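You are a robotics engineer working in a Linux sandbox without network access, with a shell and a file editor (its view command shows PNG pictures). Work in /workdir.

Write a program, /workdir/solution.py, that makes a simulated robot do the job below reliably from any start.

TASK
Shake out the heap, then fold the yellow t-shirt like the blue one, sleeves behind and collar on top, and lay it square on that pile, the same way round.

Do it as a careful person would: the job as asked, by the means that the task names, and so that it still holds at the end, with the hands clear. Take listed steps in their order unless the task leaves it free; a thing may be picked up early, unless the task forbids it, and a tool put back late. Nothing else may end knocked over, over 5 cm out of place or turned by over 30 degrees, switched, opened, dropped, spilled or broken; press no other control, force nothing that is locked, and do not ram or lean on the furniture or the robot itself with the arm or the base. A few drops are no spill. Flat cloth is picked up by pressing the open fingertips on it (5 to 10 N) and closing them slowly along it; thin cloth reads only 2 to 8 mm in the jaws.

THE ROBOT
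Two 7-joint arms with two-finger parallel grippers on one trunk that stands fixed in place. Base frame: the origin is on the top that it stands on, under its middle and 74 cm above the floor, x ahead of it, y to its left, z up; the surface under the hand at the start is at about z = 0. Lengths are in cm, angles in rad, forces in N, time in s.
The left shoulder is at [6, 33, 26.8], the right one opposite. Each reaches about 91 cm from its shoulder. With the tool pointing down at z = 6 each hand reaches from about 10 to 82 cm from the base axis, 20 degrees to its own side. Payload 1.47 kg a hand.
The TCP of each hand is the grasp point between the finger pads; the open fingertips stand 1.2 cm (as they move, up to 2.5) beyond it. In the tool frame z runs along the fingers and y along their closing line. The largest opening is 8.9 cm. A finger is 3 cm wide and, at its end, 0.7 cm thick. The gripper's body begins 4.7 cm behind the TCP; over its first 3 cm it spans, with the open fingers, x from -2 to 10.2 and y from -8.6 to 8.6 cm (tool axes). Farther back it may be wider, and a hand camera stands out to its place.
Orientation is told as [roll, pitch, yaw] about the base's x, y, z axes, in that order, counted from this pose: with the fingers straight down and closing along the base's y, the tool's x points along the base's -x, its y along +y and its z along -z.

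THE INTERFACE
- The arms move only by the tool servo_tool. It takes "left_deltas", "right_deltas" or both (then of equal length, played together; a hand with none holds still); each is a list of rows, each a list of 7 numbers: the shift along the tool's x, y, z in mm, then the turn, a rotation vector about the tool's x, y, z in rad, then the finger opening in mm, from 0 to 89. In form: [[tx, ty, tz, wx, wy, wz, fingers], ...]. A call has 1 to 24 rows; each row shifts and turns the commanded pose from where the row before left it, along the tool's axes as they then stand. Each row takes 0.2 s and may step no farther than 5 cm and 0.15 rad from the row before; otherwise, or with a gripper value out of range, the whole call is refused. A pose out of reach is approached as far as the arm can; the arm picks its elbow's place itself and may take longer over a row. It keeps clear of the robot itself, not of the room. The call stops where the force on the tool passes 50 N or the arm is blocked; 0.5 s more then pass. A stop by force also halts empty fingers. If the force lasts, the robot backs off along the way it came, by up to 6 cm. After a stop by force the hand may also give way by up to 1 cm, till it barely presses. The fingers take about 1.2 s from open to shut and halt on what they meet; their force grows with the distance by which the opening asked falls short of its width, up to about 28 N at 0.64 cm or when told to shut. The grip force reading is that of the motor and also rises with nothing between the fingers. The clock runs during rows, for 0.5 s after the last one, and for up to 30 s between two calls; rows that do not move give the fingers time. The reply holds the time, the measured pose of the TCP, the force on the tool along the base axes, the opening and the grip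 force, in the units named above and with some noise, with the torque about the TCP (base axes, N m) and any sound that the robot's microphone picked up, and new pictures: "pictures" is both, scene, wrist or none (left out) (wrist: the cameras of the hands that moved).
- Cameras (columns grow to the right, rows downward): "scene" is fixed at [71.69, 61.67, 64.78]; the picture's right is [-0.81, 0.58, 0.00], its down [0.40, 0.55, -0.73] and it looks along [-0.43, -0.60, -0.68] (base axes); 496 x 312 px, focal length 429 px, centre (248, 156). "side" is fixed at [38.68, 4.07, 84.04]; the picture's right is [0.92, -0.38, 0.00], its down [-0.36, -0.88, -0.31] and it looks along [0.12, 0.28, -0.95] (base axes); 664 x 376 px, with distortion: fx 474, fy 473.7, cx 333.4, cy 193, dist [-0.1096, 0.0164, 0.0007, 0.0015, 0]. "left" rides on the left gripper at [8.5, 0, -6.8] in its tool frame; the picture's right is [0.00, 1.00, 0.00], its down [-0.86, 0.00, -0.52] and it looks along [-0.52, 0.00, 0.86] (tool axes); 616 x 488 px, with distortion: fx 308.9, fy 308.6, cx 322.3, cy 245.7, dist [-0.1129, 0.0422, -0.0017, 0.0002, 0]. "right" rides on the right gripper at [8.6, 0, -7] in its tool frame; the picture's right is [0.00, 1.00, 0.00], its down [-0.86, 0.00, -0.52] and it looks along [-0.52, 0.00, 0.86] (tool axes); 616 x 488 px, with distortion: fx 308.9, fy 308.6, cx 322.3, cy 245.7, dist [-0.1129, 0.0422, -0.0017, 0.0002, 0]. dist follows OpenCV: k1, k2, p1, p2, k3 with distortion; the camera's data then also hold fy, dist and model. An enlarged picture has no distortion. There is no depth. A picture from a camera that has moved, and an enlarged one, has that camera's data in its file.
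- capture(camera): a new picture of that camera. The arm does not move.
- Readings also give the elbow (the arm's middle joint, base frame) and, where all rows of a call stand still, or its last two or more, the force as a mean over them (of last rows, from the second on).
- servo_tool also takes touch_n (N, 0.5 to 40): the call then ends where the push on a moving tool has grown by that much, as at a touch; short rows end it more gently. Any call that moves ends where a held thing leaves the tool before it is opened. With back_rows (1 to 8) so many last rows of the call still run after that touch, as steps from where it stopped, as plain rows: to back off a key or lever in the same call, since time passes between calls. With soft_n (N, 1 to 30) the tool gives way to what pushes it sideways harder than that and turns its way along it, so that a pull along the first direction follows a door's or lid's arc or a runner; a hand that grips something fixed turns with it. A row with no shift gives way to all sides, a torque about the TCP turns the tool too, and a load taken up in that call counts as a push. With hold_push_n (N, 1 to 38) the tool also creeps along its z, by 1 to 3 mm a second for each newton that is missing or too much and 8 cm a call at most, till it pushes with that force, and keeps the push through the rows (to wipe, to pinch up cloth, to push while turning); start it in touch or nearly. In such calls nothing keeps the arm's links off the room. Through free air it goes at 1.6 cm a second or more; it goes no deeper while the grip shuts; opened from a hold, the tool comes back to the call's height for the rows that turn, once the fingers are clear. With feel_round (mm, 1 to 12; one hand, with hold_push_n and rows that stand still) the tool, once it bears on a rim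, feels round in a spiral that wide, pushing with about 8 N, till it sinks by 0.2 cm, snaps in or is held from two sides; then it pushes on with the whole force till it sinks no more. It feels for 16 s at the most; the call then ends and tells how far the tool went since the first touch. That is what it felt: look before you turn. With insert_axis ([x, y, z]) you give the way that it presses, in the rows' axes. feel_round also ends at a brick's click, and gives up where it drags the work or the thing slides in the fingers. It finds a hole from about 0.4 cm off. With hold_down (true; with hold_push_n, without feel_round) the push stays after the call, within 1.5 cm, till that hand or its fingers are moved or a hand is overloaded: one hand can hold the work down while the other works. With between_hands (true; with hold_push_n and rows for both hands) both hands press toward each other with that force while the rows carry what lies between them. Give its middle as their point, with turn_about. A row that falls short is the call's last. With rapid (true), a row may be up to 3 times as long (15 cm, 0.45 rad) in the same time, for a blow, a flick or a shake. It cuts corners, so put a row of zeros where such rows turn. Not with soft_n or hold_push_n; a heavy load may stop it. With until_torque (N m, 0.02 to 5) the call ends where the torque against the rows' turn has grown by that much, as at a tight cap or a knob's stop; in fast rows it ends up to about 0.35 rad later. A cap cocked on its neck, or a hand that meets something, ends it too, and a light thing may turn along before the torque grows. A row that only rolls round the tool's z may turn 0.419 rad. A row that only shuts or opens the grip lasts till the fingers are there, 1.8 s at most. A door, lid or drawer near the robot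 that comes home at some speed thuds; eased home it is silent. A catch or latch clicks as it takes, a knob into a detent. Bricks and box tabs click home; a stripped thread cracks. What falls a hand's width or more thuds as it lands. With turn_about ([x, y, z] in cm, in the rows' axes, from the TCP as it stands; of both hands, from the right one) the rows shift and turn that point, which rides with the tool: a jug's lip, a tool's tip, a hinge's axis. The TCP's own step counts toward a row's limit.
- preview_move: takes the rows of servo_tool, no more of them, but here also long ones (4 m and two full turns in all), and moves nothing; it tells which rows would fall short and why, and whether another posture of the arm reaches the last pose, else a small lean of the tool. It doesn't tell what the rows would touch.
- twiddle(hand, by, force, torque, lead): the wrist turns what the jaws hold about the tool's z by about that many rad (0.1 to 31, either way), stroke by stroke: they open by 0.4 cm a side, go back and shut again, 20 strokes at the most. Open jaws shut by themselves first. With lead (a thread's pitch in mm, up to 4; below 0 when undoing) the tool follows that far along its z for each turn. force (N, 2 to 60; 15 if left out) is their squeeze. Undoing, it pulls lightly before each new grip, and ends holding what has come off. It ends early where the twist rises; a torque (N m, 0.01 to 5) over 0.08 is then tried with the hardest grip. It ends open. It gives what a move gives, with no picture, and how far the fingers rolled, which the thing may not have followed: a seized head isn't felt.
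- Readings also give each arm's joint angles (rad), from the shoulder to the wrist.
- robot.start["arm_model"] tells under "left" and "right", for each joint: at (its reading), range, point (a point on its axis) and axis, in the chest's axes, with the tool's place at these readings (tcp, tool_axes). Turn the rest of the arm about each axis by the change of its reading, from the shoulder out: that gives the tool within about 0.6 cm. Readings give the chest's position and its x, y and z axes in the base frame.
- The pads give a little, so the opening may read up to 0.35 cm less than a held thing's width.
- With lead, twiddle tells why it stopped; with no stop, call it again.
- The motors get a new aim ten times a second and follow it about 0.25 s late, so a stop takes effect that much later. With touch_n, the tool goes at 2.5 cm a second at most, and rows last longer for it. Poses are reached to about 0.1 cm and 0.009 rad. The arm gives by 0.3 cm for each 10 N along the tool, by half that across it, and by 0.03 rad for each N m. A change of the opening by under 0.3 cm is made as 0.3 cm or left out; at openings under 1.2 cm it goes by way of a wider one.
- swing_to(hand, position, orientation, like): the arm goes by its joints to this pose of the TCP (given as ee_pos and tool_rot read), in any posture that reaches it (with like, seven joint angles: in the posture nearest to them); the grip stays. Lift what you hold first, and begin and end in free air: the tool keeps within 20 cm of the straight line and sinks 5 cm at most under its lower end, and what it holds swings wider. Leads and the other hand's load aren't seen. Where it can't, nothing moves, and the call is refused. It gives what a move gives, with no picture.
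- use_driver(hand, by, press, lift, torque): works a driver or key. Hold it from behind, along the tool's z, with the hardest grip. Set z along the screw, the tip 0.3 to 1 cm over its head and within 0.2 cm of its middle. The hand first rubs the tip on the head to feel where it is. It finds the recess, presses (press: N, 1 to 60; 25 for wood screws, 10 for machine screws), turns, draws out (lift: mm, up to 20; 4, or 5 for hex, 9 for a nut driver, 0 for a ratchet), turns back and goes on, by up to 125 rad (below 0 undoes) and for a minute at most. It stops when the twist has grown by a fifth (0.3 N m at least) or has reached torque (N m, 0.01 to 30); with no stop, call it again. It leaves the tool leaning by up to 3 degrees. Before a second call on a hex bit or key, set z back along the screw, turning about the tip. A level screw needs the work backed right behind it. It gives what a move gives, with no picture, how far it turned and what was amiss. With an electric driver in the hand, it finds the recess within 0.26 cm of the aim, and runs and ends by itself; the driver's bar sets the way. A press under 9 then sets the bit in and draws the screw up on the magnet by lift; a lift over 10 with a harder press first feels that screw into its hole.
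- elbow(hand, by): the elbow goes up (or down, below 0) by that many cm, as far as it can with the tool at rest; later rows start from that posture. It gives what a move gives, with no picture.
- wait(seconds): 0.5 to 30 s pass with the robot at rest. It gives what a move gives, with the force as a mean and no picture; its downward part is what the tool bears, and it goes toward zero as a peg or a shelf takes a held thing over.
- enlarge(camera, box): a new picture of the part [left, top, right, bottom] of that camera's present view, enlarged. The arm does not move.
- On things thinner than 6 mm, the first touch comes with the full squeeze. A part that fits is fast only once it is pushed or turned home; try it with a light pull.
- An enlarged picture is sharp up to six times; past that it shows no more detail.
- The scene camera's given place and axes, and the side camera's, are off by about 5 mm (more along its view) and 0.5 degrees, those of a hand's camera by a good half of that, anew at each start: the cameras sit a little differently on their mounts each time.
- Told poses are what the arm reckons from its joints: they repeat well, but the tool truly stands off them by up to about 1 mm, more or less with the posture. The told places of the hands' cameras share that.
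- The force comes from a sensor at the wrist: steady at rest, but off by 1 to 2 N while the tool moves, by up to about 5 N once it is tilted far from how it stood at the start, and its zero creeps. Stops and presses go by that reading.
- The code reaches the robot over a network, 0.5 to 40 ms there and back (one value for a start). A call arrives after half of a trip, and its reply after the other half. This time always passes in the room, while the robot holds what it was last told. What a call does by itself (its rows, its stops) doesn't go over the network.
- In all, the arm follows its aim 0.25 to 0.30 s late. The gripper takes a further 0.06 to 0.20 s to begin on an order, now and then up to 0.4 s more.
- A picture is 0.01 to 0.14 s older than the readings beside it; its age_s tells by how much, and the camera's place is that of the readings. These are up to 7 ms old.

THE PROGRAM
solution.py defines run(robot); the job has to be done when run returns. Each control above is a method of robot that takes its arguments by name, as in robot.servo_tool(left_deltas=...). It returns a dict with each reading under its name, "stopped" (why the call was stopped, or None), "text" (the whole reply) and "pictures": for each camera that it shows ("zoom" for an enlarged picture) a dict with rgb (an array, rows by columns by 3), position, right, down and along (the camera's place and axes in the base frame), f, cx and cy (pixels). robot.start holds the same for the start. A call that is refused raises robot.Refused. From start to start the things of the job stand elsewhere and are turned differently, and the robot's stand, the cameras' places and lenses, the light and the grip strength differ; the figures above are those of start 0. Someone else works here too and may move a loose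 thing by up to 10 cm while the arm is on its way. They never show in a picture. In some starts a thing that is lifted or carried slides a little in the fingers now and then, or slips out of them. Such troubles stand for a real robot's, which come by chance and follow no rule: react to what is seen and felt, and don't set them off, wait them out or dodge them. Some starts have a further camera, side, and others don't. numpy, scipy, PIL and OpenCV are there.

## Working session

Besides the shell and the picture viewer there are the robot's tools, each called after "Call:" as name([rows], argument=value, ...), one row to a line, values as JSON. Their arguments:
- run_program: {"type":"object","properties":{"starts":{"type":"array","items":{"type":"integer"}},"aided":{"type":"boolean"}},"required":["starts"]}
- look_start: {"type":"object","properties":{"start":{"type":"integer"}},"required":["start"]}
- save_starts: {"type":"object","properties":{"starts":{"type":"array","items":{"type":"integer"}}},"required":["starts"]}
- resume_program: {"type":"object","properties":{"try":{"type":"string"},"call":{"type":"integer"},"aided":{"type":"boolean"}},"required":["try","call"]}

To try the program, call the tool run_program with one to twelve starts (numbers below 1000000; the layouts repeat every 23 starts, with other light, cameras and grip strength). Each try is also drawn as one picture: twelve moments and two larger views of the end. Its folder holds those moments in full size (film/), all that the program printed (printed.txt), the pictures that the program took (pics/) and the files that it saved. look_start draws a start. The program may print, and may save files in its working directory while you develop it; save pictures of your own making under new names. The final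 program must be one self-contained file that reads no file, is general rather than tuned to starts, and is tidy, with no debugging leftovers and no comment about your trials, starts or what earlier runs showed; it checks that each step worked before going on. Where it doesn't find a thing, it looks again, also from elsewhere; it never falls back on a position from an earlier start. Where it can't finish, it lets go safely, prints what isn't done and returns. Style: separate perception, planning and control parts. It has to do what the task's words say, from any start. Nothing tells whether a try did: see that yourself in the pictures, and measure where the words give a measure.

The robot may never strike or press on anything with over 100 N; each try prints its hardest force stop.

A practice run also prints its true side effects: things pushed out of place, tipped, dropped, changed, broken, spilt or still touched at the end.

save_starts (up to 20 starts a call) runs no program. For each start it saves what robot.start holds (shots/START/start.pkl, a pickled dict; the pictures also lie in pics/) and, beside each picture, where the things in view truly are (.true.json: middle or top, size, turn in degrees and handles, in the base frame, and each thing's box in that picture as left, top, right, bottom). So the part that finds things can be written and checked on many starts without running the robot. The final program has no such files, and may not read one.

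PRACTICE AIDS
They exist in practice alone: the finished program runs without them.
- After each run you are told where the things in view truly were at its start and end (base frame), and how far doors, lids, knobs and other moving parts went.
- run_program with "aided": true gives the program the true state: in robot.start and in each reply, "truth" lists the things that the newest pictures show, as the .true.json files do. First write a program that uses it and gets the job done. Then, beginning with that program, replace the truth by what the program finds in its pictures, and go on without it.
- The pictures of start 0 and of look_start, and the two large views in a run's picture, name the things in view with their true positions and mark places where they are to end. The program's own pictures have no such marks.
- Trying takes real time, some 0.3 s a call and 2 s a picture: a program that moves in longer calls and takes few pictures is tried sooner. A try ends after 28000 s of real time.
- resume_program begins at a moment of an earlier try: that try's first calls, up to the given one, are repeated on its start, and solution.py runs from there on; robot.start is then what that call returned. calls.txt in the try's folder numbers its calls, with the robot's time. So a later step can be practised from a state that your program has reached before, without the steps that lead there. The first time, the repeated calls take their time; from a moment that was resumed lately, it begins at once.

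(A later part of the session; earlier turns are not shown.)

View /workdir/view/a.png

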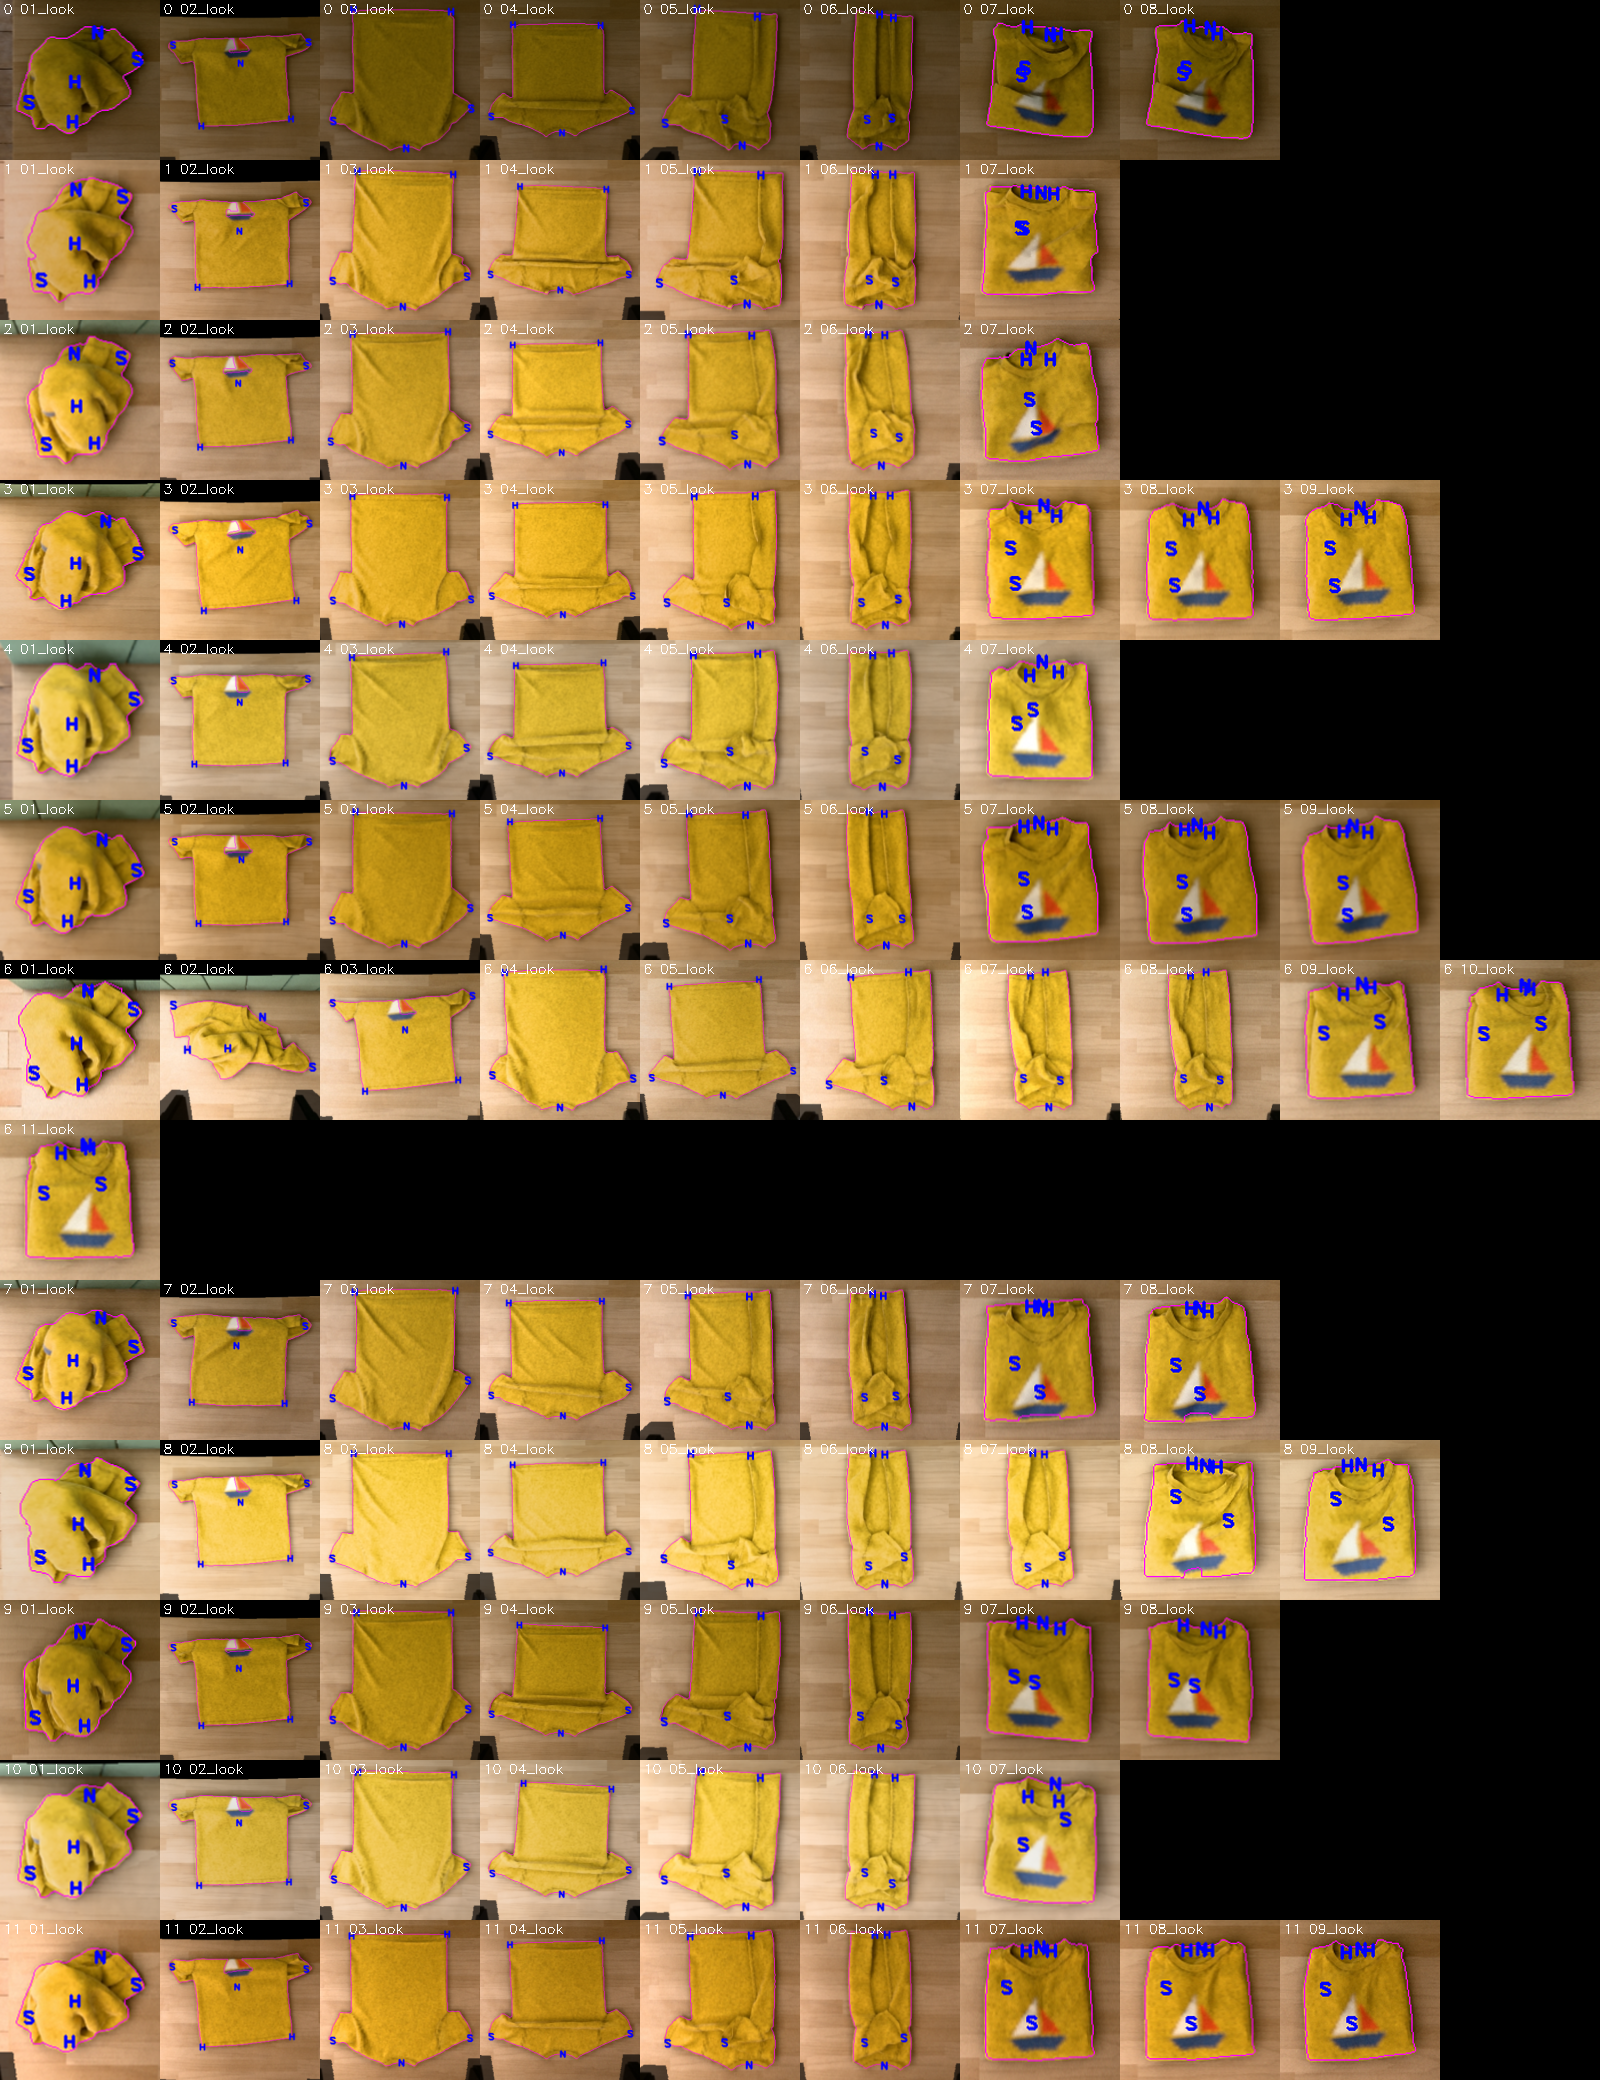

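```bash
cd /workdir; ls; wc -l src/*.py dev/*.py; cat src/00_head.py src/10_perception.py
```

```text
__pycache__
dev
mk.sh
pics
runs
shots
solution.py
src
start0
view
    75 src/00_head.py
   314 src/10_perception.py
   190 src/20_planning.py
   173 src/40_control.py
    97 src/50_skills.py
   382 src/60_job.py
    77 dev/base.py
    38 dev/cam.py
    56 dev/dbg.py
    23 dev/dbg2.py
    18 dev/e1.py
    17 dev/e2.py
    35 dev/e3.py
    10 dev/e4.py
    44 dev/e5.py
    18 dev/e6.py
    37 dev/e7.py
    94 dev/f1.py
    26 dev/f2.py
     8 dev/info.py
    32 dev/kin.py
    22 dev/lib.py
    63 dev/mid.py
    85 dev/mock.py
    18 dev/mont.py
    15 dev/rows.py
    16 dev/seq.py
    12 dev/sheet.py
    12 dev/show.py
    72 dev/skills.py
    17 dev/skills2.py
     9 dev/t.py
    14 dev/util.py
    22 dev/zoom.py
  2141 total
"""Shake out a crumpled t-shirt, fold it like the one on the pile and lay it on that pile.

Lengths are in cm and angles in rad, in the robot's base frame; finger openings are in mm.
"""
import math
from dataclasses import dataclass, replace

import cv2
import numpy as np
from scipy import ndimage, stats
from scipy.spatial.transform import Rotation

HANDS = ("left", "right")
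UP = np.array([0.0, 0.0, 1.0])


class Trouble(Exception):
    """A step did not work."""


class Missed(Trouble):
    """A pinch did not take the cloth, which still lies much as it did."""


# ----------------------------------------------------------------------------- geometry

def unit(v):
    v = np.asarray(v, float)
    return v / max(np.linalg.norm(v), 1e-9)


def wrap(angle):
    return (angle + math.pi) % (2 * math.pi) - math.pi


def heading(v):
    return math.atan2(v[1], v[0])


def towards(angle):
    return np.array([math.cos(angle), math.sin(angle)])


def left_of(v):
    return np.array([-v[1], v[0]])


def at(xy, z):
    return np.array([xy[0], xy[1], z], float)


def turn(axis, angle):
    return cv2.Rodrigues(unit(axis) * float(angle))[0]


def turn_between(a, b):
    """Rotation vector of the shortest turn from one direction to another."""
    normal = np.cross(a, b)
    return unit(normal) * math.atan2(np.linalg.norm(normal), np.dot(a, b))


def tool_axes(fingers, camera_side):
    """Axes of a tool whose fingers point one way and whose camera stands out to a side."""
    z = unit(fingers)
    x = unit(camera_side - z * np.dot(camera_side, z))
    return np.column_stack([x, np.cross(z, x), z])


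def other(hand):
    return "right" if hand == "left" else "left"


def side_of(hand):
    return 1.0 if hand == "left" else -1.0


# ----------------------------------------------------------------------------- perception

CELL = 0.2
MAP_X, MAP_Y = (0.0, 86.0), (-76.0, 60.0)


def project(picture, points):
    """Pixels at which the points show; far outside the picture for those out of its view."""
    offset = np.asarray(points, float) - picture["position"]
    depth = offset @ np.asarray(picture["along"])
    x = offset @ np.asarray(picture["right"]) / np.maximum(depth, 1e-3)
    y = offset @ np.asarray(picture["down"]) / np.maximum(depth, 1e-3)
    r2 = np.minimum(x * x + y * y, 4.0)
    k1, k2, p1, p2, k3 = picture["dist"] if picture.get("dist") is not None else np.zeros(5)
    gain = 1 + r2 * (k1 + r2 * (k2 + r2 * k3))
    u = picture["cx"] + picture["f"] * (x * gain + 2 * p1 * x * y + p2 * (r2 + 2 * x * x))
    v = picture["cy"] + picture.get("fy", picture["f"]) * (y * gain + p1 * (r2 + 2 * y * y) + 2 * p2 * x * y)
    return np.where((depth > 0.5)[..., None], np.clip(np.stack([u, v], -1), -3e3, 3e3), -3e3)


def fingertip_reach(opening):
    """How far the fingertips stand beyond the TCP at an opening."""
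    return math.sqrt(5.5 ** 2 - (opening / 20 - 0.85) ** 2) - 3.0


def hidden_by_gripper(picture, pose):
    """Mask of the pixels that a gripper in this pose covers."""
    half, tip = pose.grip / 20, fingertip_reach(pose.grip)
    parts = [[(x, s * y, z) for x in (-1.8, 1.8) for y, z in outline] for s in (-1, 1) for outline in (
        ((half - 0.2, tip + 0.2), (half + 1.0, tip + 0.2), (half - 0.2, tip - 4.2), (half + 1.9, tip - 4.2)),
        ((half - 0.2, tip - 3.6), (half + 2.8, tip - 3.6), (0.0, -6.0), (half + 4.2, -5.5)))]
    parts.append([(x, y, z) for x in (-2.6, 2.9) for y in (-6, 6) for z in (-4.5, -6.5)])
    mask = np.zeros(picture["rgb"].shape[:2], np.uint8)
    for part in parts:
        pixels = project(picture, pose.p + np.array(part) @ pose.axes.T)
        pixels = pixels[pixels[:, 0] > -3e3]
        if len(pixels) > 2:
            cv2.fillConvexPoly(mask, cv2.convexHull(pixels.astype(np.int32)), 1)
    return mask > 0


def to_cells(xy):
    xy = np.asarray(xy, float)
    return np.stack([MAP_Y[1] - xy[..., 1], MAP_X[1] - xy[..., 0]], -1) / CELL


def to_table(cells):
    cells = np.asarray(cells, float) * CELL
    return np.stack([MAP_X[1] - cells[..., 1], MAP_Y[1] - cells[..., 0]], -1)


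MAP_SHAPE = (round((MAP_X[1] - MAP_X[0]) / CELL), round((MAP_Y[1] - MAP_Y[0]) / CELL))
MAP_POINTS = to_table(np.stack(np.meshgrid(np.arange(MAP_SHAPE[1]), np.arange(MAP_SHAPE[0])), -1))


def disc(radius):
    size = 2 * round(radius / CELL) + 1
    return cv2.getStructuringElement(cv2.MORPH_ELLIPSE, (size, size))


def grown(mask, by):
    grow = cv2.dilate if by > 0 else cv2.erode
    return grow(mask.astype(np.uint8), disc(abs(by))) > 0


def largest_part(mask):
    count, labels, parts, _ = cv2.connectedComponentsWithStats(mask.astype(np.uint8))
    return labels == 1 + np.argmax(parts[1:, cv2.CC_STAT_AREA]) if count > 1 else np.zeros_like(mask, bool)


def area_of(mask):
    return np.count_nonzero(mask) * CELL ** 2


def local_mean(values, mask, radius):
    weight = cv2.GaussianBlur(mask.astype(np.float32), (0, 0), radius / CELL)
    return cv2.GaussianBlur(np.where(mask, values, 0).astype(np.float32), (0, 0), radius / CELL) / (weight + 1e-6)


class TopView:
    """A picture redrawn as a map of a level plane."""

    def __init__(self, picture, height, gripper=None):
        self.picture, self.height, self.gripper = picture, height, gripper
        points = np.dstack([MAP_POINTS, np.full(MAP_SHAPE, height)])
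        pixels = project(picture, points).astype(np.float32)
        free = np.ones(picture["rgb"].shape[:2], bool) if gripper is None else ~hidden_by_gripper(picture, gripper)
        self.rgb = cv2.remap(picture["rgb"].astype(np.float32), pixels, None, cv2.INTER_LINEAR)
        self.seen = cv2.remap(free.astype(np.float32), pixels, None, cv2.INTER_LINEAR) > 0.99
        self.r, self.g, self.b = np.moveaxis(cv2.GaussianBlur(self.rgb, (0, 0), 0.8) + 6, -1, 0)

    def warmth(self):
        return (self.r - self.g) / (self.r + self.g)

    def yellowness(self):
        score = (self.g - self.b - 1.1 * np.abs(self.r - self.g)) / (self.r + self.g + self.b + 250)
        return np.where(self.seen & ((self.warmth() > 0.012) | (self.r > 245)), score, 0)

    def blueness(self):
        return np.where(self.seen & (self.b > self.g * 1.05) & (self.b > 45), (self.b - self.r) / (self.b + self.r), 0)

    def patch(self, score, floor):
        """The largest patch that stands out in a colour score, bounded half way to what lies next to it."""
        core = largest_part(grown(score > floor, -0.6))
        if area_of(core) < 8:
            return None
        ring = grown(core, 6.0) & ~grown(core, 3.0) & self.seen
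        around = np.median(score[ring]) if ring.any() else 0.0
        loose = score > around + 0.28 * (np.percentile(score[core], 60) - around)
        inside = largest_part(grown(loose, -0.6))
        if not inside.any():
            return None
        outside = ~grown(loose, 0.4) & self.seen
        level = (local_mean(score, inside, 1.0) + local_mean(score, outside, 1.0)) / 2
        return grown(inside, 0.2) | (loose & grown(inside, 1.6) & (score > level))


class Shape:
    """The outline of a piece of cloth on the map."""

    def __init__(self, mask, view):
        self.view = view
        self.mask = ndimage.binary_fill_holes(largest_part(mask))
        contours = cv2.findContours(self.mask.astype(np.uint8), cv2.RETR_EXTERNAL, cv2.CHAIN_APPROX_NONE)[0]
        self.outline = ndimage.gaussian_filter1d(to_table(max(contours, key=len)[:, 0]), 1.0, axis=0, mode="wrap")
        self.points = MAP_POINTS[self.mask]
        self.centre = self.points.mean(axis=0)
        self.area = area_of(self.mask)
        self.cut_off = np.count_nonzero(grown(self.mask, 0.4) & ~view.seen) * CELL / 2 > 2.0

    def inward(self, xy, radius=4.0):
        """The way into the cloth from a point of its outline."""
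        return unit(self.points[np.linalg.norm(self.points - xy, axis=1) < radius].mean(axis=0) - xy)

    def filled_angle(self, radius=3.5):
        """For each point of the outline, the angle that the cloth fills round it."""
        kernel = disc(radius).astype(np.float32)
        filled = cv2.filter2D(self.mask.astype(np.float32), -1, kernel / kernel.sum())
        cells = to_cells(self.outline)
        return 2 * math.pi * ndimage.map_coordinates(filled, [cells[:, 1], cells[:, 0]], order=1)

    def edge_on(self, xy, outward):
        """Where a line leaves the cloth, judged over the width of a finger."""
        offsets = self.points - xy
        near = offsets[np.abs(offsets @ left_of(outward)) < 1.5]
        if len(near) < 20:
            raise Trouble("the cloth is not where its edge was expected")
        return xy + outward * np.median(extents(near @ left_of(outward), near @ outward, 0.3)[2])


@dataclass
class Box:
    """A rectangle on the map; its own x runs along its axis and its own y to the left of that."""
    centre: np.ndarray
    axis: np.ndarray
    length: float
    width: float

    def local(self, points):
        return (points - self.centre) @ np.column_stack([self.axis, left_of(self.axis)])

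    def point(self, along, across=0.0):
        return self.centre + self.axis * along + left_of(self.axis) * across

    def overhang(self, points):
        return float((np.abs(self.local(points)) - (self.length / 2, self.width / 2)).max())


def extents(along, across, step=1.0):
    """For each slice along a cloud of points, its place and how far the cloud reaches to either side."""
    index = np.floor((along - along.min()) / step).astype(int)
    used = np.unique(index)
    return (along.min() + (used + 0.5) * step,
            ndimage.minimum(across, index, used), ndimage.maximum(across, index, used))


def fit_box(shape, axis):
    """The rectangle that the straight parts of an outline follow, with its axis near the given one."""
    angle = cv2.minAreaRect(shape.outline.astype(np.float32))[2]
    axis = max((towards(math.radians(angle + 90 * k)) for k in range(4)), key=lambda a: a @ axis)
    for _ in range(2):
        along, across = Box(shape.centre, axis, 0, 0).local(shape.points).T
        places, right, left = extents(along, across)
        slope = stats.theilslopes(((right + left) / 2)[2:-2], places[2:-2])[0]
        axis = unit(axis + left_of(axis) * slope)
    box = Box(shape.centre, axis, 0, 0)
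    along, across = box.local(shape.points).T
    _, right, left = extents(along, across)
    _, back, front = extents(across, along)
    right, left = np.median(right), np.median(left)
    back, front = np.percentile(back, 30), np.percentile(front, 70)
    return Box(box.point((back + front) / 2, (right + left) / 2), axis, front - back, left - right)


def find_shirt(view):
    """The yellow shirt's outline, its print included."""
    yellow = view.patch(view.yellowness(), 0.06)
    if yellow is None:
        return None
    hull = cv2.fillConvexPoly(np.zeros(MAP_SHAPE, np.uint8), cv2.convexHull(cv2.findNonZero(yellow.astype(np.uint8))), 1)
    blue = (view.blueness() > 0.1) & (hull > 0)
    pale = (view.warmth() < 0.045) & (view.b > 0.72 * view.g) & (view.g > np.median(view.g[yellow])) & (hull > 0)
    whole = cv2.morphologyEx((yellow | blue | pale).astype(np.uint8), cv2.MORPH_CLOSE, disc(0.4)) > 0
    shape = Shape(whole, view)
    shape.printed = area_of(grown(shape.mask & ~yellow, -0.4))
    return shape


def find_pile(view):
    blue = view.patch(view.blueness(), 0.2)
    return Shape(blue, view) if blue is not None and area_of(blue) > 120 else None


def height_between(first, second):
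    """Height of a flat thing, from where it seems to lie in two views."""
    rays = []
    for shape in (first, second):
        eye = np.asarray(shape.view.picture["position"], float)
        slope = (shape.centre - eye[:2]) / (shape.view.height - eye[2])
        rays.append((eye[:2] - slope * eye[2], slope))
    gap, closing = rays[0][0] - rays[1][0], rays[0][1] - rays[1][1]
    return float(-(gap @ closing) / (closing @ closing))


def folded_box(shape):
    """The rectangle of a folded shirt, its axis pointing to the collar, which lies darker at one edge."""
    shade = shape.view.rgb.sum(axis=2)
    inner = grown(shape.mask, -1.0)
    creases = np.abs(local_mean(shade, inner, 0.25) - local_mean(shade, inner, 1.2))[inner]

    def collar_at(axis):
        box = fit_box(shape, axis)
        along, across = box.local(MAP_POINTS[inner]).T
        return creases[(along > box.length / 2 - 7) & (np.abs(across) < 4.5)].mean()

    axis = fit_box(shape, towards(0)).axis
    return fit_box(shape, max((axis, left_of(axis), -axis, -left_of(axis)), key=collar_at))


def find_wall(view):
    """How far ahead the wooden top meets the wall, or None if that is not in view."""
    rows = np.flatnonzero((view.seen.sum(axis=1) > 100) & (MAP_POINTS[:, 0, 0] > 45))[::-1]
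    warmth = view.warmth()
    profile = np.array([np.median(warmth[row, view.seen[row]]) for row in rows])
    beyond = np.flatnonzero(ndimage.maximum_filter1d(profile, 7) < 0.02) if len(rows) > 20 else []
    return float(MAP_POINTS[rows[beyond[0]], 0, 0]) - 3 * CELL if len(beyond) else None


@dataclass
class Body:
    """The body of a shirt whose hem lies free; it rises from the middle of the hem towards the collar."""
    hem: np.ndarray
    rise: np.ndarray
    width: float
    length: float
    misfit: float

    def local(self, points):
        return (points - self.hem) @ np.column_stack([self.rise, left_of(self.rise)])

    def point(self, up, across=0.0):
        return self.hem + self.rise * up + left_of(self.rise) * across


def body_along(shape, rise, width):
    """Reads the end of an outline that lies against a direction as a hem with two side seams."""
    up, across = Body(shape.centre, rise, 0, 0, 0).local(shape.points[::3]).T
    lower = up < up.min() + 0.62 * width
    places, right, left = (part[3:-1] for part in extents(up[lower], across[lower]))
    if len(places) < 8:
        return None, 0.0
    middle, span = np.median(left + right) / 2, np.median(left - right)
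    central = np.abs(across - middle) < span / 2 - 2
    if span < 10 or np.count_nonzero(central) < 300:
        return None, 0.0
    sideways, hem, top = (part[1:-1] for part in extents(across[central], up[central]))
    misfit = np.std(left) + np.std(right) + np.std(hem) + max(0.0, abs(span - width) - 0.1 * width) / 2
    skew = (np.polyfit(places, (left + right) / 2, 1)[0] - np.polyfit(sideways, hem, 1)[0]) / 2
    origin = shape.centre + rise * np.median(hem) + left_of(rise) * middle
    return Body(origin, rise, span, np.percentile(top, 80) - np.median(hem), misfit), skew


def find_body(shape, width):
    """The body that fits an outline best, for a shirt of about this width."""
    trials = [body_along(shape, towards(angle), width) for angle in np.arange(0, 2 * math.pi, 0.1)]
    trials = [trial for trial in trials if trial[0]]
    if not trials:
        return None
    body, skew = min(trials, key=lambda trial: trial[0].misfit)
    return body_along(shape, unit(body.rise + left_of(body.rise) * np.clip(skew, -0.1, 0.1)), width)[0] or body


def neck_of(shape, body):
    """The middle of the neckline, which dips between the two points of the collar."""
    up, across = body.local(shape.points).T
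    places, _, top = extents(across, up, 0.4)
    high = top > top.max() - 3.5
    places, top = places[high], top[high]
    hull = cv2.convexHull(np.c_[np.r_[places, places[[0, -1]]], top.tolist() + [-99, -99]].astype(np.float32))[:, 0]
    rim = hull[hull[:, 1] > -99]
    rim = rim[np.argsort(rim[:, 0])]
    dip = np.interp(places, *rim.T) - top
    worth = [np.sum(dip[(places > a[0]) & (places < b[0])]) * (abs(b[1] - a[1]) < 0.3 * (b[0] - a[0]))
             for a, b in zip(rim, rim[1:])]
    first, last = rim[np.argmax(worth):][:2, 0] if worth and max(worth) > 5 else places[[0, -1]]
    return body.point(top.max(), (first + last) / 2)


def reach_of_sleeve(shape, body, side):
    """How far a sleeve stands out from the side seam, and how far above the hem its end lies."""
    up, across = body.local(shape.points).T
    out = np.where(up > 0.5 * body.length, side * across - body.width / 2, -np.inf)
    return out.max(), up[out > out.max() - 2.5].mean()
```

```bash
cd /workdir; cat src/20_planning.py src/40_control.py
```

```text
# ----------------------------------------------------------------------------- planning

OPEN, SHUT = 89.0, 0.0
CAMERA_ON_TOOL, CAMERA_TILT = np.array([8.55, 0.0, -6.9]), 0.543
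WRIST_BEHIND_TCP, WRIST_OFFSET = 26.9, 7.6
SHELF_DEPTH, SHELF_UNDERSIDE, HEADROOM = 22.0, 60.0, 82.0

# The hand as balls in the tool frame: fingers, knuckles, camera, body and wrist.
HAND_BALLS = np.array([(0, 0, 0, 3.5), (0, 6.5, -6.5, 2.8), (0, -6.5, -6.5, 2.8), (8.2, 0, -7.5, 2.8),
                       (0, 0, -13, 6.5), (0, 0, -20, 6.0), (0, 0, -27, 6.5)])

LEANS = np.array([(x, y) for x in np.arange(-20, 21) for y in np.arange(-20, 21) if x * x + y * y <= 400]) * 0.05


def lean_turns(leans):
    """The turns that make fingers lean by these level vectors, whose length is the angle."""
    return Rotation.from_rotvec(np.cross(-UP, np.c_[leans, np.zeros(len(leans))])).as_matrix()


LEAN_TURNS = lean_turns(LEANS)


@dataclass
class Pose:
    """Place, axes and finger opening of a tool; None keeps what was before."""
    p: np.ndarray = None
    axes: np.ndarray = None
    grip: float = None
    strain: float = 0.0

    @property
    def lean(self):
        return unit(self.axes[:2, 2]) * math.acos(np.clip(-self.axes[2, 2], -1, 1))

    def after(self, before):
        return Pose(before.p if self.p is None else np.asarray(self.p, float),
                    before.axes if self.axes is None else self.axes,
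                    before.grip if self.grip is None else self.grip)


def upright(facing):
    """Axes of a tool that points straight down, its camera standing out towards a heading."""
    return tool_axes(-UP, at(towards(facing), 0.0))


def rows_unit(vectors):
    return vectors / np.maximum(np.linalg.norm(vectors, axis=-1, keepdims=True), 1e-9)


def viewing_pose(eye, target):
    """Tool pose that puts the hand's camera at the eye, aimed at the target."""
    axes = tool_axes(np.subtract(target, eye), np.array([1.0, 0.0, 0.0])) @ turn((0, 1, 0), CAMERA_TILT)
    return Pose(np.asarray(eye, float) - axes @ CAMERA_ON_TOOL, axes, OPEN)


def wrist_spin(shoulder, tcp, axes):
    """How far the wrist is turned from the middle of its range, and where the middle has the camera."""
    fingers = axes[..., 2]
    outward = rows_unit((tcp - WRIST_BEHIND_TCP * fingers - shoulder) * (1, 1, 0)) + 0.15 * UP
    neutral = rows_unit(outward - fingers * np.sum(outward * fingers, axis=-1, keepdims=True))
    camera = axes[..., 0]
    return np.arctan2(np.sum(camera * np.cross(fingers, neutral), axis=-1), np.sum(camera * neutral, axis=-1)), neutral


class Room:
    """Chooses tool poses that the arms reach and that keep clear of the wall and of the shelf above its foot."""

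    def __init__(self, shoulders, wall):
        self.shoulders, self.wall = shoulders, wall

    def strain(self, hand, tcp, axes):
        """By how many cm each of these poses asks too much of the arm or of the room, and of the wrist."""
        spin, neutral = wrist_spin(self.shoulders[hand], tcp, axes)
        reach = np.linalg.norm(tcp - WRIST_BEHIND_TCP * axes[:, :, 2] - WRIST_OFFSET * neutral - self.shoulders[hand], axis=1)
        balls = tcp[:, None] + np.einsum("nij,kj->nki", axes, HAND_BALLS[:, :3])
        front, top = balls[..., 0] + HAND_BALLS[:, 3], balls[..., 2] + HAND_BALLS[:, 3]
        shelf = np.minimum(front - (self.wall - SHELF_DEPTH), top - SHELF_UNDERSIDE)
        excess = [reach - 62.5, 18.5 - reach, front.max(axis=1) - (self.wall - 1.0), shelf.max(axis=1),
                  top.max(axis=1) - HEADROOM]
        return np.maximum(excess, 0).sum(axis=0), 10 * np.maximum(np.abs(spin) - 2.7, 0)

    def pose(self, hand, tip, facing, lean=(0.0, 0.0), grip=SHUT, level=False):
        """The pose that has the fingertips at a point, with the fingers leaning as near to a wish as can be.

        The point's height is that of the fingertips' lowest corner; level keeps both fingertips equally high.
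        """
        leans = np.outer(np.arange(-12, 13) * 0.05, towards(facing)) if level else LEANS
        axes = (lean_turns(leans) if level else LEAN_TURNS) @ upright(facing)
        drop = 1.5 * np.abs(axes[:, 2, 0]) + (grip / 20 + 0.6) * np.abs(axes[:, 2, 1])
        tcp = np.asarray(tip, float) + np.outer(drop, UP) - axes[:, :, 2] * fingertip_reach(grip)
        strain, twist = self.strain(hand, tcp, axes)
        best = np.argmin(strain + np.sum((leans - lean) ** 2, axis=1))
        return Pose(tcp[best], axes[best], grip, float(strain[best] + twist[best]))


@dataclass
class Grasp:
    """A pinch over an edge of the cloth: one finger stands on it, depth inside the edge, the other beside it.

    The jaws read the least width or more if they have taken all the layers that are meant.
    """
    edge: np.ndarray
    inward: np.ndarray
    depth: float = 2.3
    gap: float = 2.0
    floor: float = 0.0
    thickness: float = 0.3
    least: float = 0.15
    lean: tuple = (0.0, 0.0)
    facing: float = None

    @property
    def spot(self):
        return self.edge + self.inward * self.depth

    @property
    def opening(self):
        return min(OPEN, 10 * (self.depth + self.gap))

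    def pose(self, room, hand):
        height = self.floor + self.thickness
        shut = room.pose(hand, at(self.spot, height), self.facing, self.lean, level=True)
        middle = self.spot - self.inward * self.opening / 20
        pose = room.pose(hand, at(middle, height), self.facing, shut.lean, self.opening, level=True)
        return replace(pose, strain=max(pose.strain, shut.strain))


def edge_grasp(shape, xy, outward, **details):
    return Grasp(shape.edge_on(xy, outward), -outward, **details)


def tip_grasp(shape, tip):
    return Grasp(tip, shape.inward(tip), depth=2.8, thickness=0.4)


def aim(room, hand, grasp, later=(), avoid=None):
    """Settles which way the camera faces in a grasp; returns the strain of the better way.

    later lists the points, with the turn, that the hand goes to next; avoid is where the other hand stands.
    """
    def judged(facing):
        pose = replace(grasp, facing=facing).pose(room, hand)
        strain = pose.strain + sum(room.pose(hand, point, facing + by).strain for point, by in later)
        crowding = 0.0 if avoid is None else max(0.0, 18.0 - np.linalg.norm(grasp.spot + 8.5 * towards(facing) - avoid))
        spin = abs(wrist_spin(room.shoulders[hand], pose.p, pose.axes)[0])
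        return strain + crowding + 3 * (1 + pose.axes[2, 2]) + 0.1 * spin, strain, facing

    _, strain, grasp.facing = min(judged(heading(grasp.inward) + by) for by in (-math.pi / 2, math.pi / 2))
    return strain


def aim_freely(room, hand, grasp, later=(), avoid=None):
    """Like aim, but the fingers may also close at a slant to the way into the cloth."""
    options = [replace(grasp, inward=towards(heading(grasp.inward) + by)) for by in (0, -0.3, 0.3, -0.6, 0.6)]
    strains = [aim(room, hand, option, later, avoid) for option in options]
    best = int(np.argmin(np.array(strains) + (0, 0.1, 0.1, 0.3, 0.3)))
    return options[best], strains[best]


def farthest_tips(shape):
    """The two pointed places of an outline that lie farthest apart, the left one first."""
    points, bluntness = shape.outline[::2], shape.filled_angle()[::2]
    worth = np.linalg.norm(points[:, None] - points, axis=2) - 1.5 * (bluntness[:, None] + bluntness)
    return sorted(points[list(np.unravel_index(np.argmax(worth), worth.shape))], key=lambda p: -p[1])


def tip_towards(shape, distances):
    """The pointed place of an outline for which a distance is largest."""
    return shape.outline[np.argmax(distances - 1.0 * shape.filled_angle())]


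def squaring_turn(left, right):
    """The turn that sets two hands side by side."""
    return wrap(math.pi / 2 - heading(left - right))


def laying_path(hang, run):
    """Points (way made, height) along which a hanging cloth is drawn down flat over a run."""
    return [(min(1.5, run - hang + 1), hang), (0.45 * hang, 0.6 * hang), (0.82 * hang, 0.26 * hang),
            (run - 0.06 * hang, 0.08 * hang), (run, 0.0)]


def folding_path(start, end, landing, count=8):
    """Points of an arch along which the fingertips carry an edge over a fold."""
    angles = np.arange(1, count + 1) * math.pi / count
    rise = 0.36 * np.linalg.norm(end - start) + 0.5
    return [at(start + (end - start) * (1 - math.cos(a)) / 2, rise * math.sin(a) + 0.4 + (landing - 0.4) * a / math.pi)
            for a in angles]

# ----------------------------------------------------------------------------- control

FINGERS_DOWN = np.diag([-1.0, 1.0, -1.0])
ROWS_PER_CALL, ROW_TURN = 24, 0.135


class Arm:
    """Kinematics of one arm."""

    def __init__(self, model, chest):
        self.readings = np.array(model["at"])
        self.limits = np.array(model["range"])
        self.points = np.array(model["point"]) + chest
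        self.joint_axes = np.array([unit(a) for a in model["axis"]])
        self.tcp = np.array(model["tcp"]) + chest
        self.tool = np.array(model["tool_axes"]).T
        self.shoulder = self.points[0]

    def forward(self, angles):
        axes, shift, points, joint_axes = np.eye(3), np.zeros(3), [], []
        for point, axis, change in zip(self.points, self.joint_axes, angles - self.readings):
            points.append(axes @ point + shift)
            joint_axes.append(axes @ axis)
            step = turn(axis, change)
            shift = shift + axes @ (point - step @ point)
            axes = axes @ step
        return axes @ self.tcp + shift, axes @ self.tool, np.array(points), np.array(joint_axes)

    def posture(self, p, axes):
        """Joint angles for a pose with the elbow up, and the distance by which they miss it."""
        sense = self.joint_axes[0][2]
        angles = np.array([sense * heading(p - self.shoulder), -0.2, 0, 1.9, 0, 1.2, sense * self.spin(p, axes)])
        for _ in range(40):
            tcp, tool, points, joint_axes = self.forward(angles)
            error = np.r_[(p - tcp) / 30, Rotation.from_matrix(axes @ tool.T).as_rotvec()]
            if np.linalg.norm(error) < 1e-3:
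                break
            jacobian = np.vstack([np.cross(joint_axes, tcp - points).T / 30, joint_axes.T])
            inverse = jacobian.T @ np.linalg.inv(jacobian @ jacobian.T + 1e-3 * np.eye(6))
            step = inverse @ error - (np.eye(7) - inverse @ jacobian)[:, 2] * 0.3 * angles[2]
            angles = np.clip(angles + step * min(1, 0.4 / np.abs(step).max()), *self.limits.T)
        return angles, 30 * np.linalg.norm(error)

    def spin(self, p, axes):
        return float(wrist_spin(self.shoulder, p, axes)[0])

    def sweep(self, start, end):
        """The turn between two poses as a tilt and a roll that stays within the wrist's range."""
        tilt = turn_between(start.axes[:, 2], end.axes[:, 2])
        tilted = cv2.Rodrigues(tilt)[0] @ start.axes
        roll = math.atan2(end.axes[:, 0] @ tilted[:, 1], end.axes[:, 0] @ tilted[:, 0])
        spins = [self.spin(start.p + (end.p - start.p) * k, self.axes_at(start, tilt, roll, k))
                 for k in np.linspace(0, 1, 7)]
        return tilt, roll + spins[-1] - np.unwrap(spins)[-1]

    @staticmethod
    def axes_at(start, tilt, roll, share):
        return cv2.Rodrigues(tilt * share)[0] @ start.axes @ turn(UP, roll * share)


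class Hands:
    """Moves both tools along poses in the base frame and keeps the newest readings."""

    def __init__(self, robot):
        self.robot = robot
        self.reading = robot.start
        chest = np.array(robot.start["chest position"])
        self.arm = {h: Arm(robot.start["arm_model"][h], chest) for h in HANDS}
        self.grip = {h: OPEN for h in HANDS}

    def call(self, control, **arguments):
        try:
            reply = getattr(self.robot, control)(**arguments)
        except self.robot.Refused as refusal:
            raise Trouble(f"{control} was refused: {refusal}") from refusal
        if "left_ee_pos" in reply:
            self.reading = reply
        return reply

    def pose(self, hand):
        angles = self.reading[hand + "_tool_rot"]
        axes = Rotation.from_euler("xyz", angles).as_matrix() @ FINGERS_DOWN
        return Pose(np.array(self.reading[hand + "_ee_pos"], float), axes, self.grip[hand])

    def width(self, hand):
        return self.reading[hand + "_width"]

    def force(self, hand):
        return np.array(self.reading[hand + "_contact_force"], float)

    def picture(self, camera):
        return self.call("capture", camera=camera)["pictures"][camera]

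    def wait(self, seconds):
        self.call("wait", seconds=seconds)

    def tip(self, hand):
        pose = self.pose(hand)
        return pose.p + pose.axes[:, 2] * fingertip_reach(pose.grip)

    def holds(self, hand):
        return self.grip[hand] == SHUT and self.width(hand) > 0.03

    def play(self, paths, **options):
        """Runs one row for each pose of the paths; tells whether a touch that was asked for ended it."""
        done, shortfalls = 0, 0
        while done < len(next(iter(paths.values()))):
            parts = {h: path[done:done + ROWS_PER_CALL] for h, path in paths.items()}
            rows = {h + "_deltas": self.rows(h, part, 149.0 if options.get("rapid") else 49.9) for h, part in parts.items()}
            stopped = self.call("servo_tool", **rows, **options)["stopped"]
            for h, part in parts.items():
                self.grip[h] = part[-1].grip if not stopped or part[0].grip == part[-1].grip else self.opening(h)
            if stopped and "touch_n" in options and not any(word in stopped for word in ("limit", "blocked", "left the")):
                return True
            if stopped:
                raise Trouble(stopped)
            misses = np.max([[np.linalg.norm(self.pose(h).p - pose.p) for pose in part] for h, part in parts.items()], axis=0)
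            if misses[-1] < 1.5 or "hold_push_n" in options:
                done += len(misses)
                continue
            shortfalls += 1
            if shortfalls > 2:
                raise Trouble("an arm cannot follow its path")
            done += min(int(np.argmin(misses)) + 1, len(misses) - 1)
        return False

    def opening(self, hand):
        return min(OPEN, 10 * self.width(hand)) if self.width(hand) > 1.5 else SHUT

    def rows(self, hand, path, longest):
        before, rows = self.pose(hand), []
        for pose in path:
            shift = before.axes.T @ (pose.p - before.p) * 10
            rotation = Rotation.from_matrix(before.axes.T @ pose.axes).as_rotvec()
            rotation *= min(1.0, 0.149 / max(np.linalg.norm(rotation), 1e-9))
            shift *= min(1.0, longest / max(np.linalg.norm(shift), 1e-9))
            rows.append([float(v) for v in (*shift, *rotation, pose.grip)])
            before = Pose(before.p + before.axes @ shift / 10, before.axes @ cv2.Rodrigues(rotation)[0])
        return rows

    def paths(self, legs, step):
        """Poses along straight legs; each leg maps hands to goals and may name its own step."""
        hands = [h for h in HANDS if any(h in leg for leg in legs)]
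        now = {h: self.pose(h) for h in hands}
        paths = {h: [] for h in hands}
        for leg in legs:
            goals = {h: leg.get(h, Pose()).after(now[h]) for h in hands}
            sweeps = {h: self.arm[h].sweep(now[h], goals[h]) for h in hands}
            count = max(max(np.linalg.norm(goals[h].p - now[h].p) / leg.get("step", step),
                            math.hypot(np.linalg.norm(sweeps[h][0]), sweeps[h][1]) / ROW_TURN) for h in hands)
            count = max(1, math.ceil(count))
            for h in hands:
                paths[h] += [Pose(now[h].p + (goals[h].p - now[h].p) * k / count,
                                  Arm.axes_at(now[h], *sweeps[h], k / count), goals[h].grip)
                             for k in range(1, count + 1)]
            now = goals
        return paths

    def move(self, *legs, step=4.2, **options):
        return self.play(self.paths(legs, step), **options)

    def raise_elbow(self, hand):
        """Keeps the elbow over the line from shoulder to wrist, out of the other arm's way."""
        if abs(self.reading[hand + "_joint angles"][2]) > 0.4:
            self.call("elbow", hand=hand, by=30.0)

    def swing(self, hand, pose):
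        """Goes to a pose by the joints, into the posture with the elbow up."""
        angles, _ = self.arm[hand].posture(pose.p, pose.axes)
        rpy = Rotation.from_matrix(pose.axes @ FINGERS_DOWN).as_euler("xyz")
        self.call("swing_to", hand=hand, position=[float(v) for v in pose.p],
                  orientation=[float(v) for v in rpy], like=[float(v) for v in angles])
```

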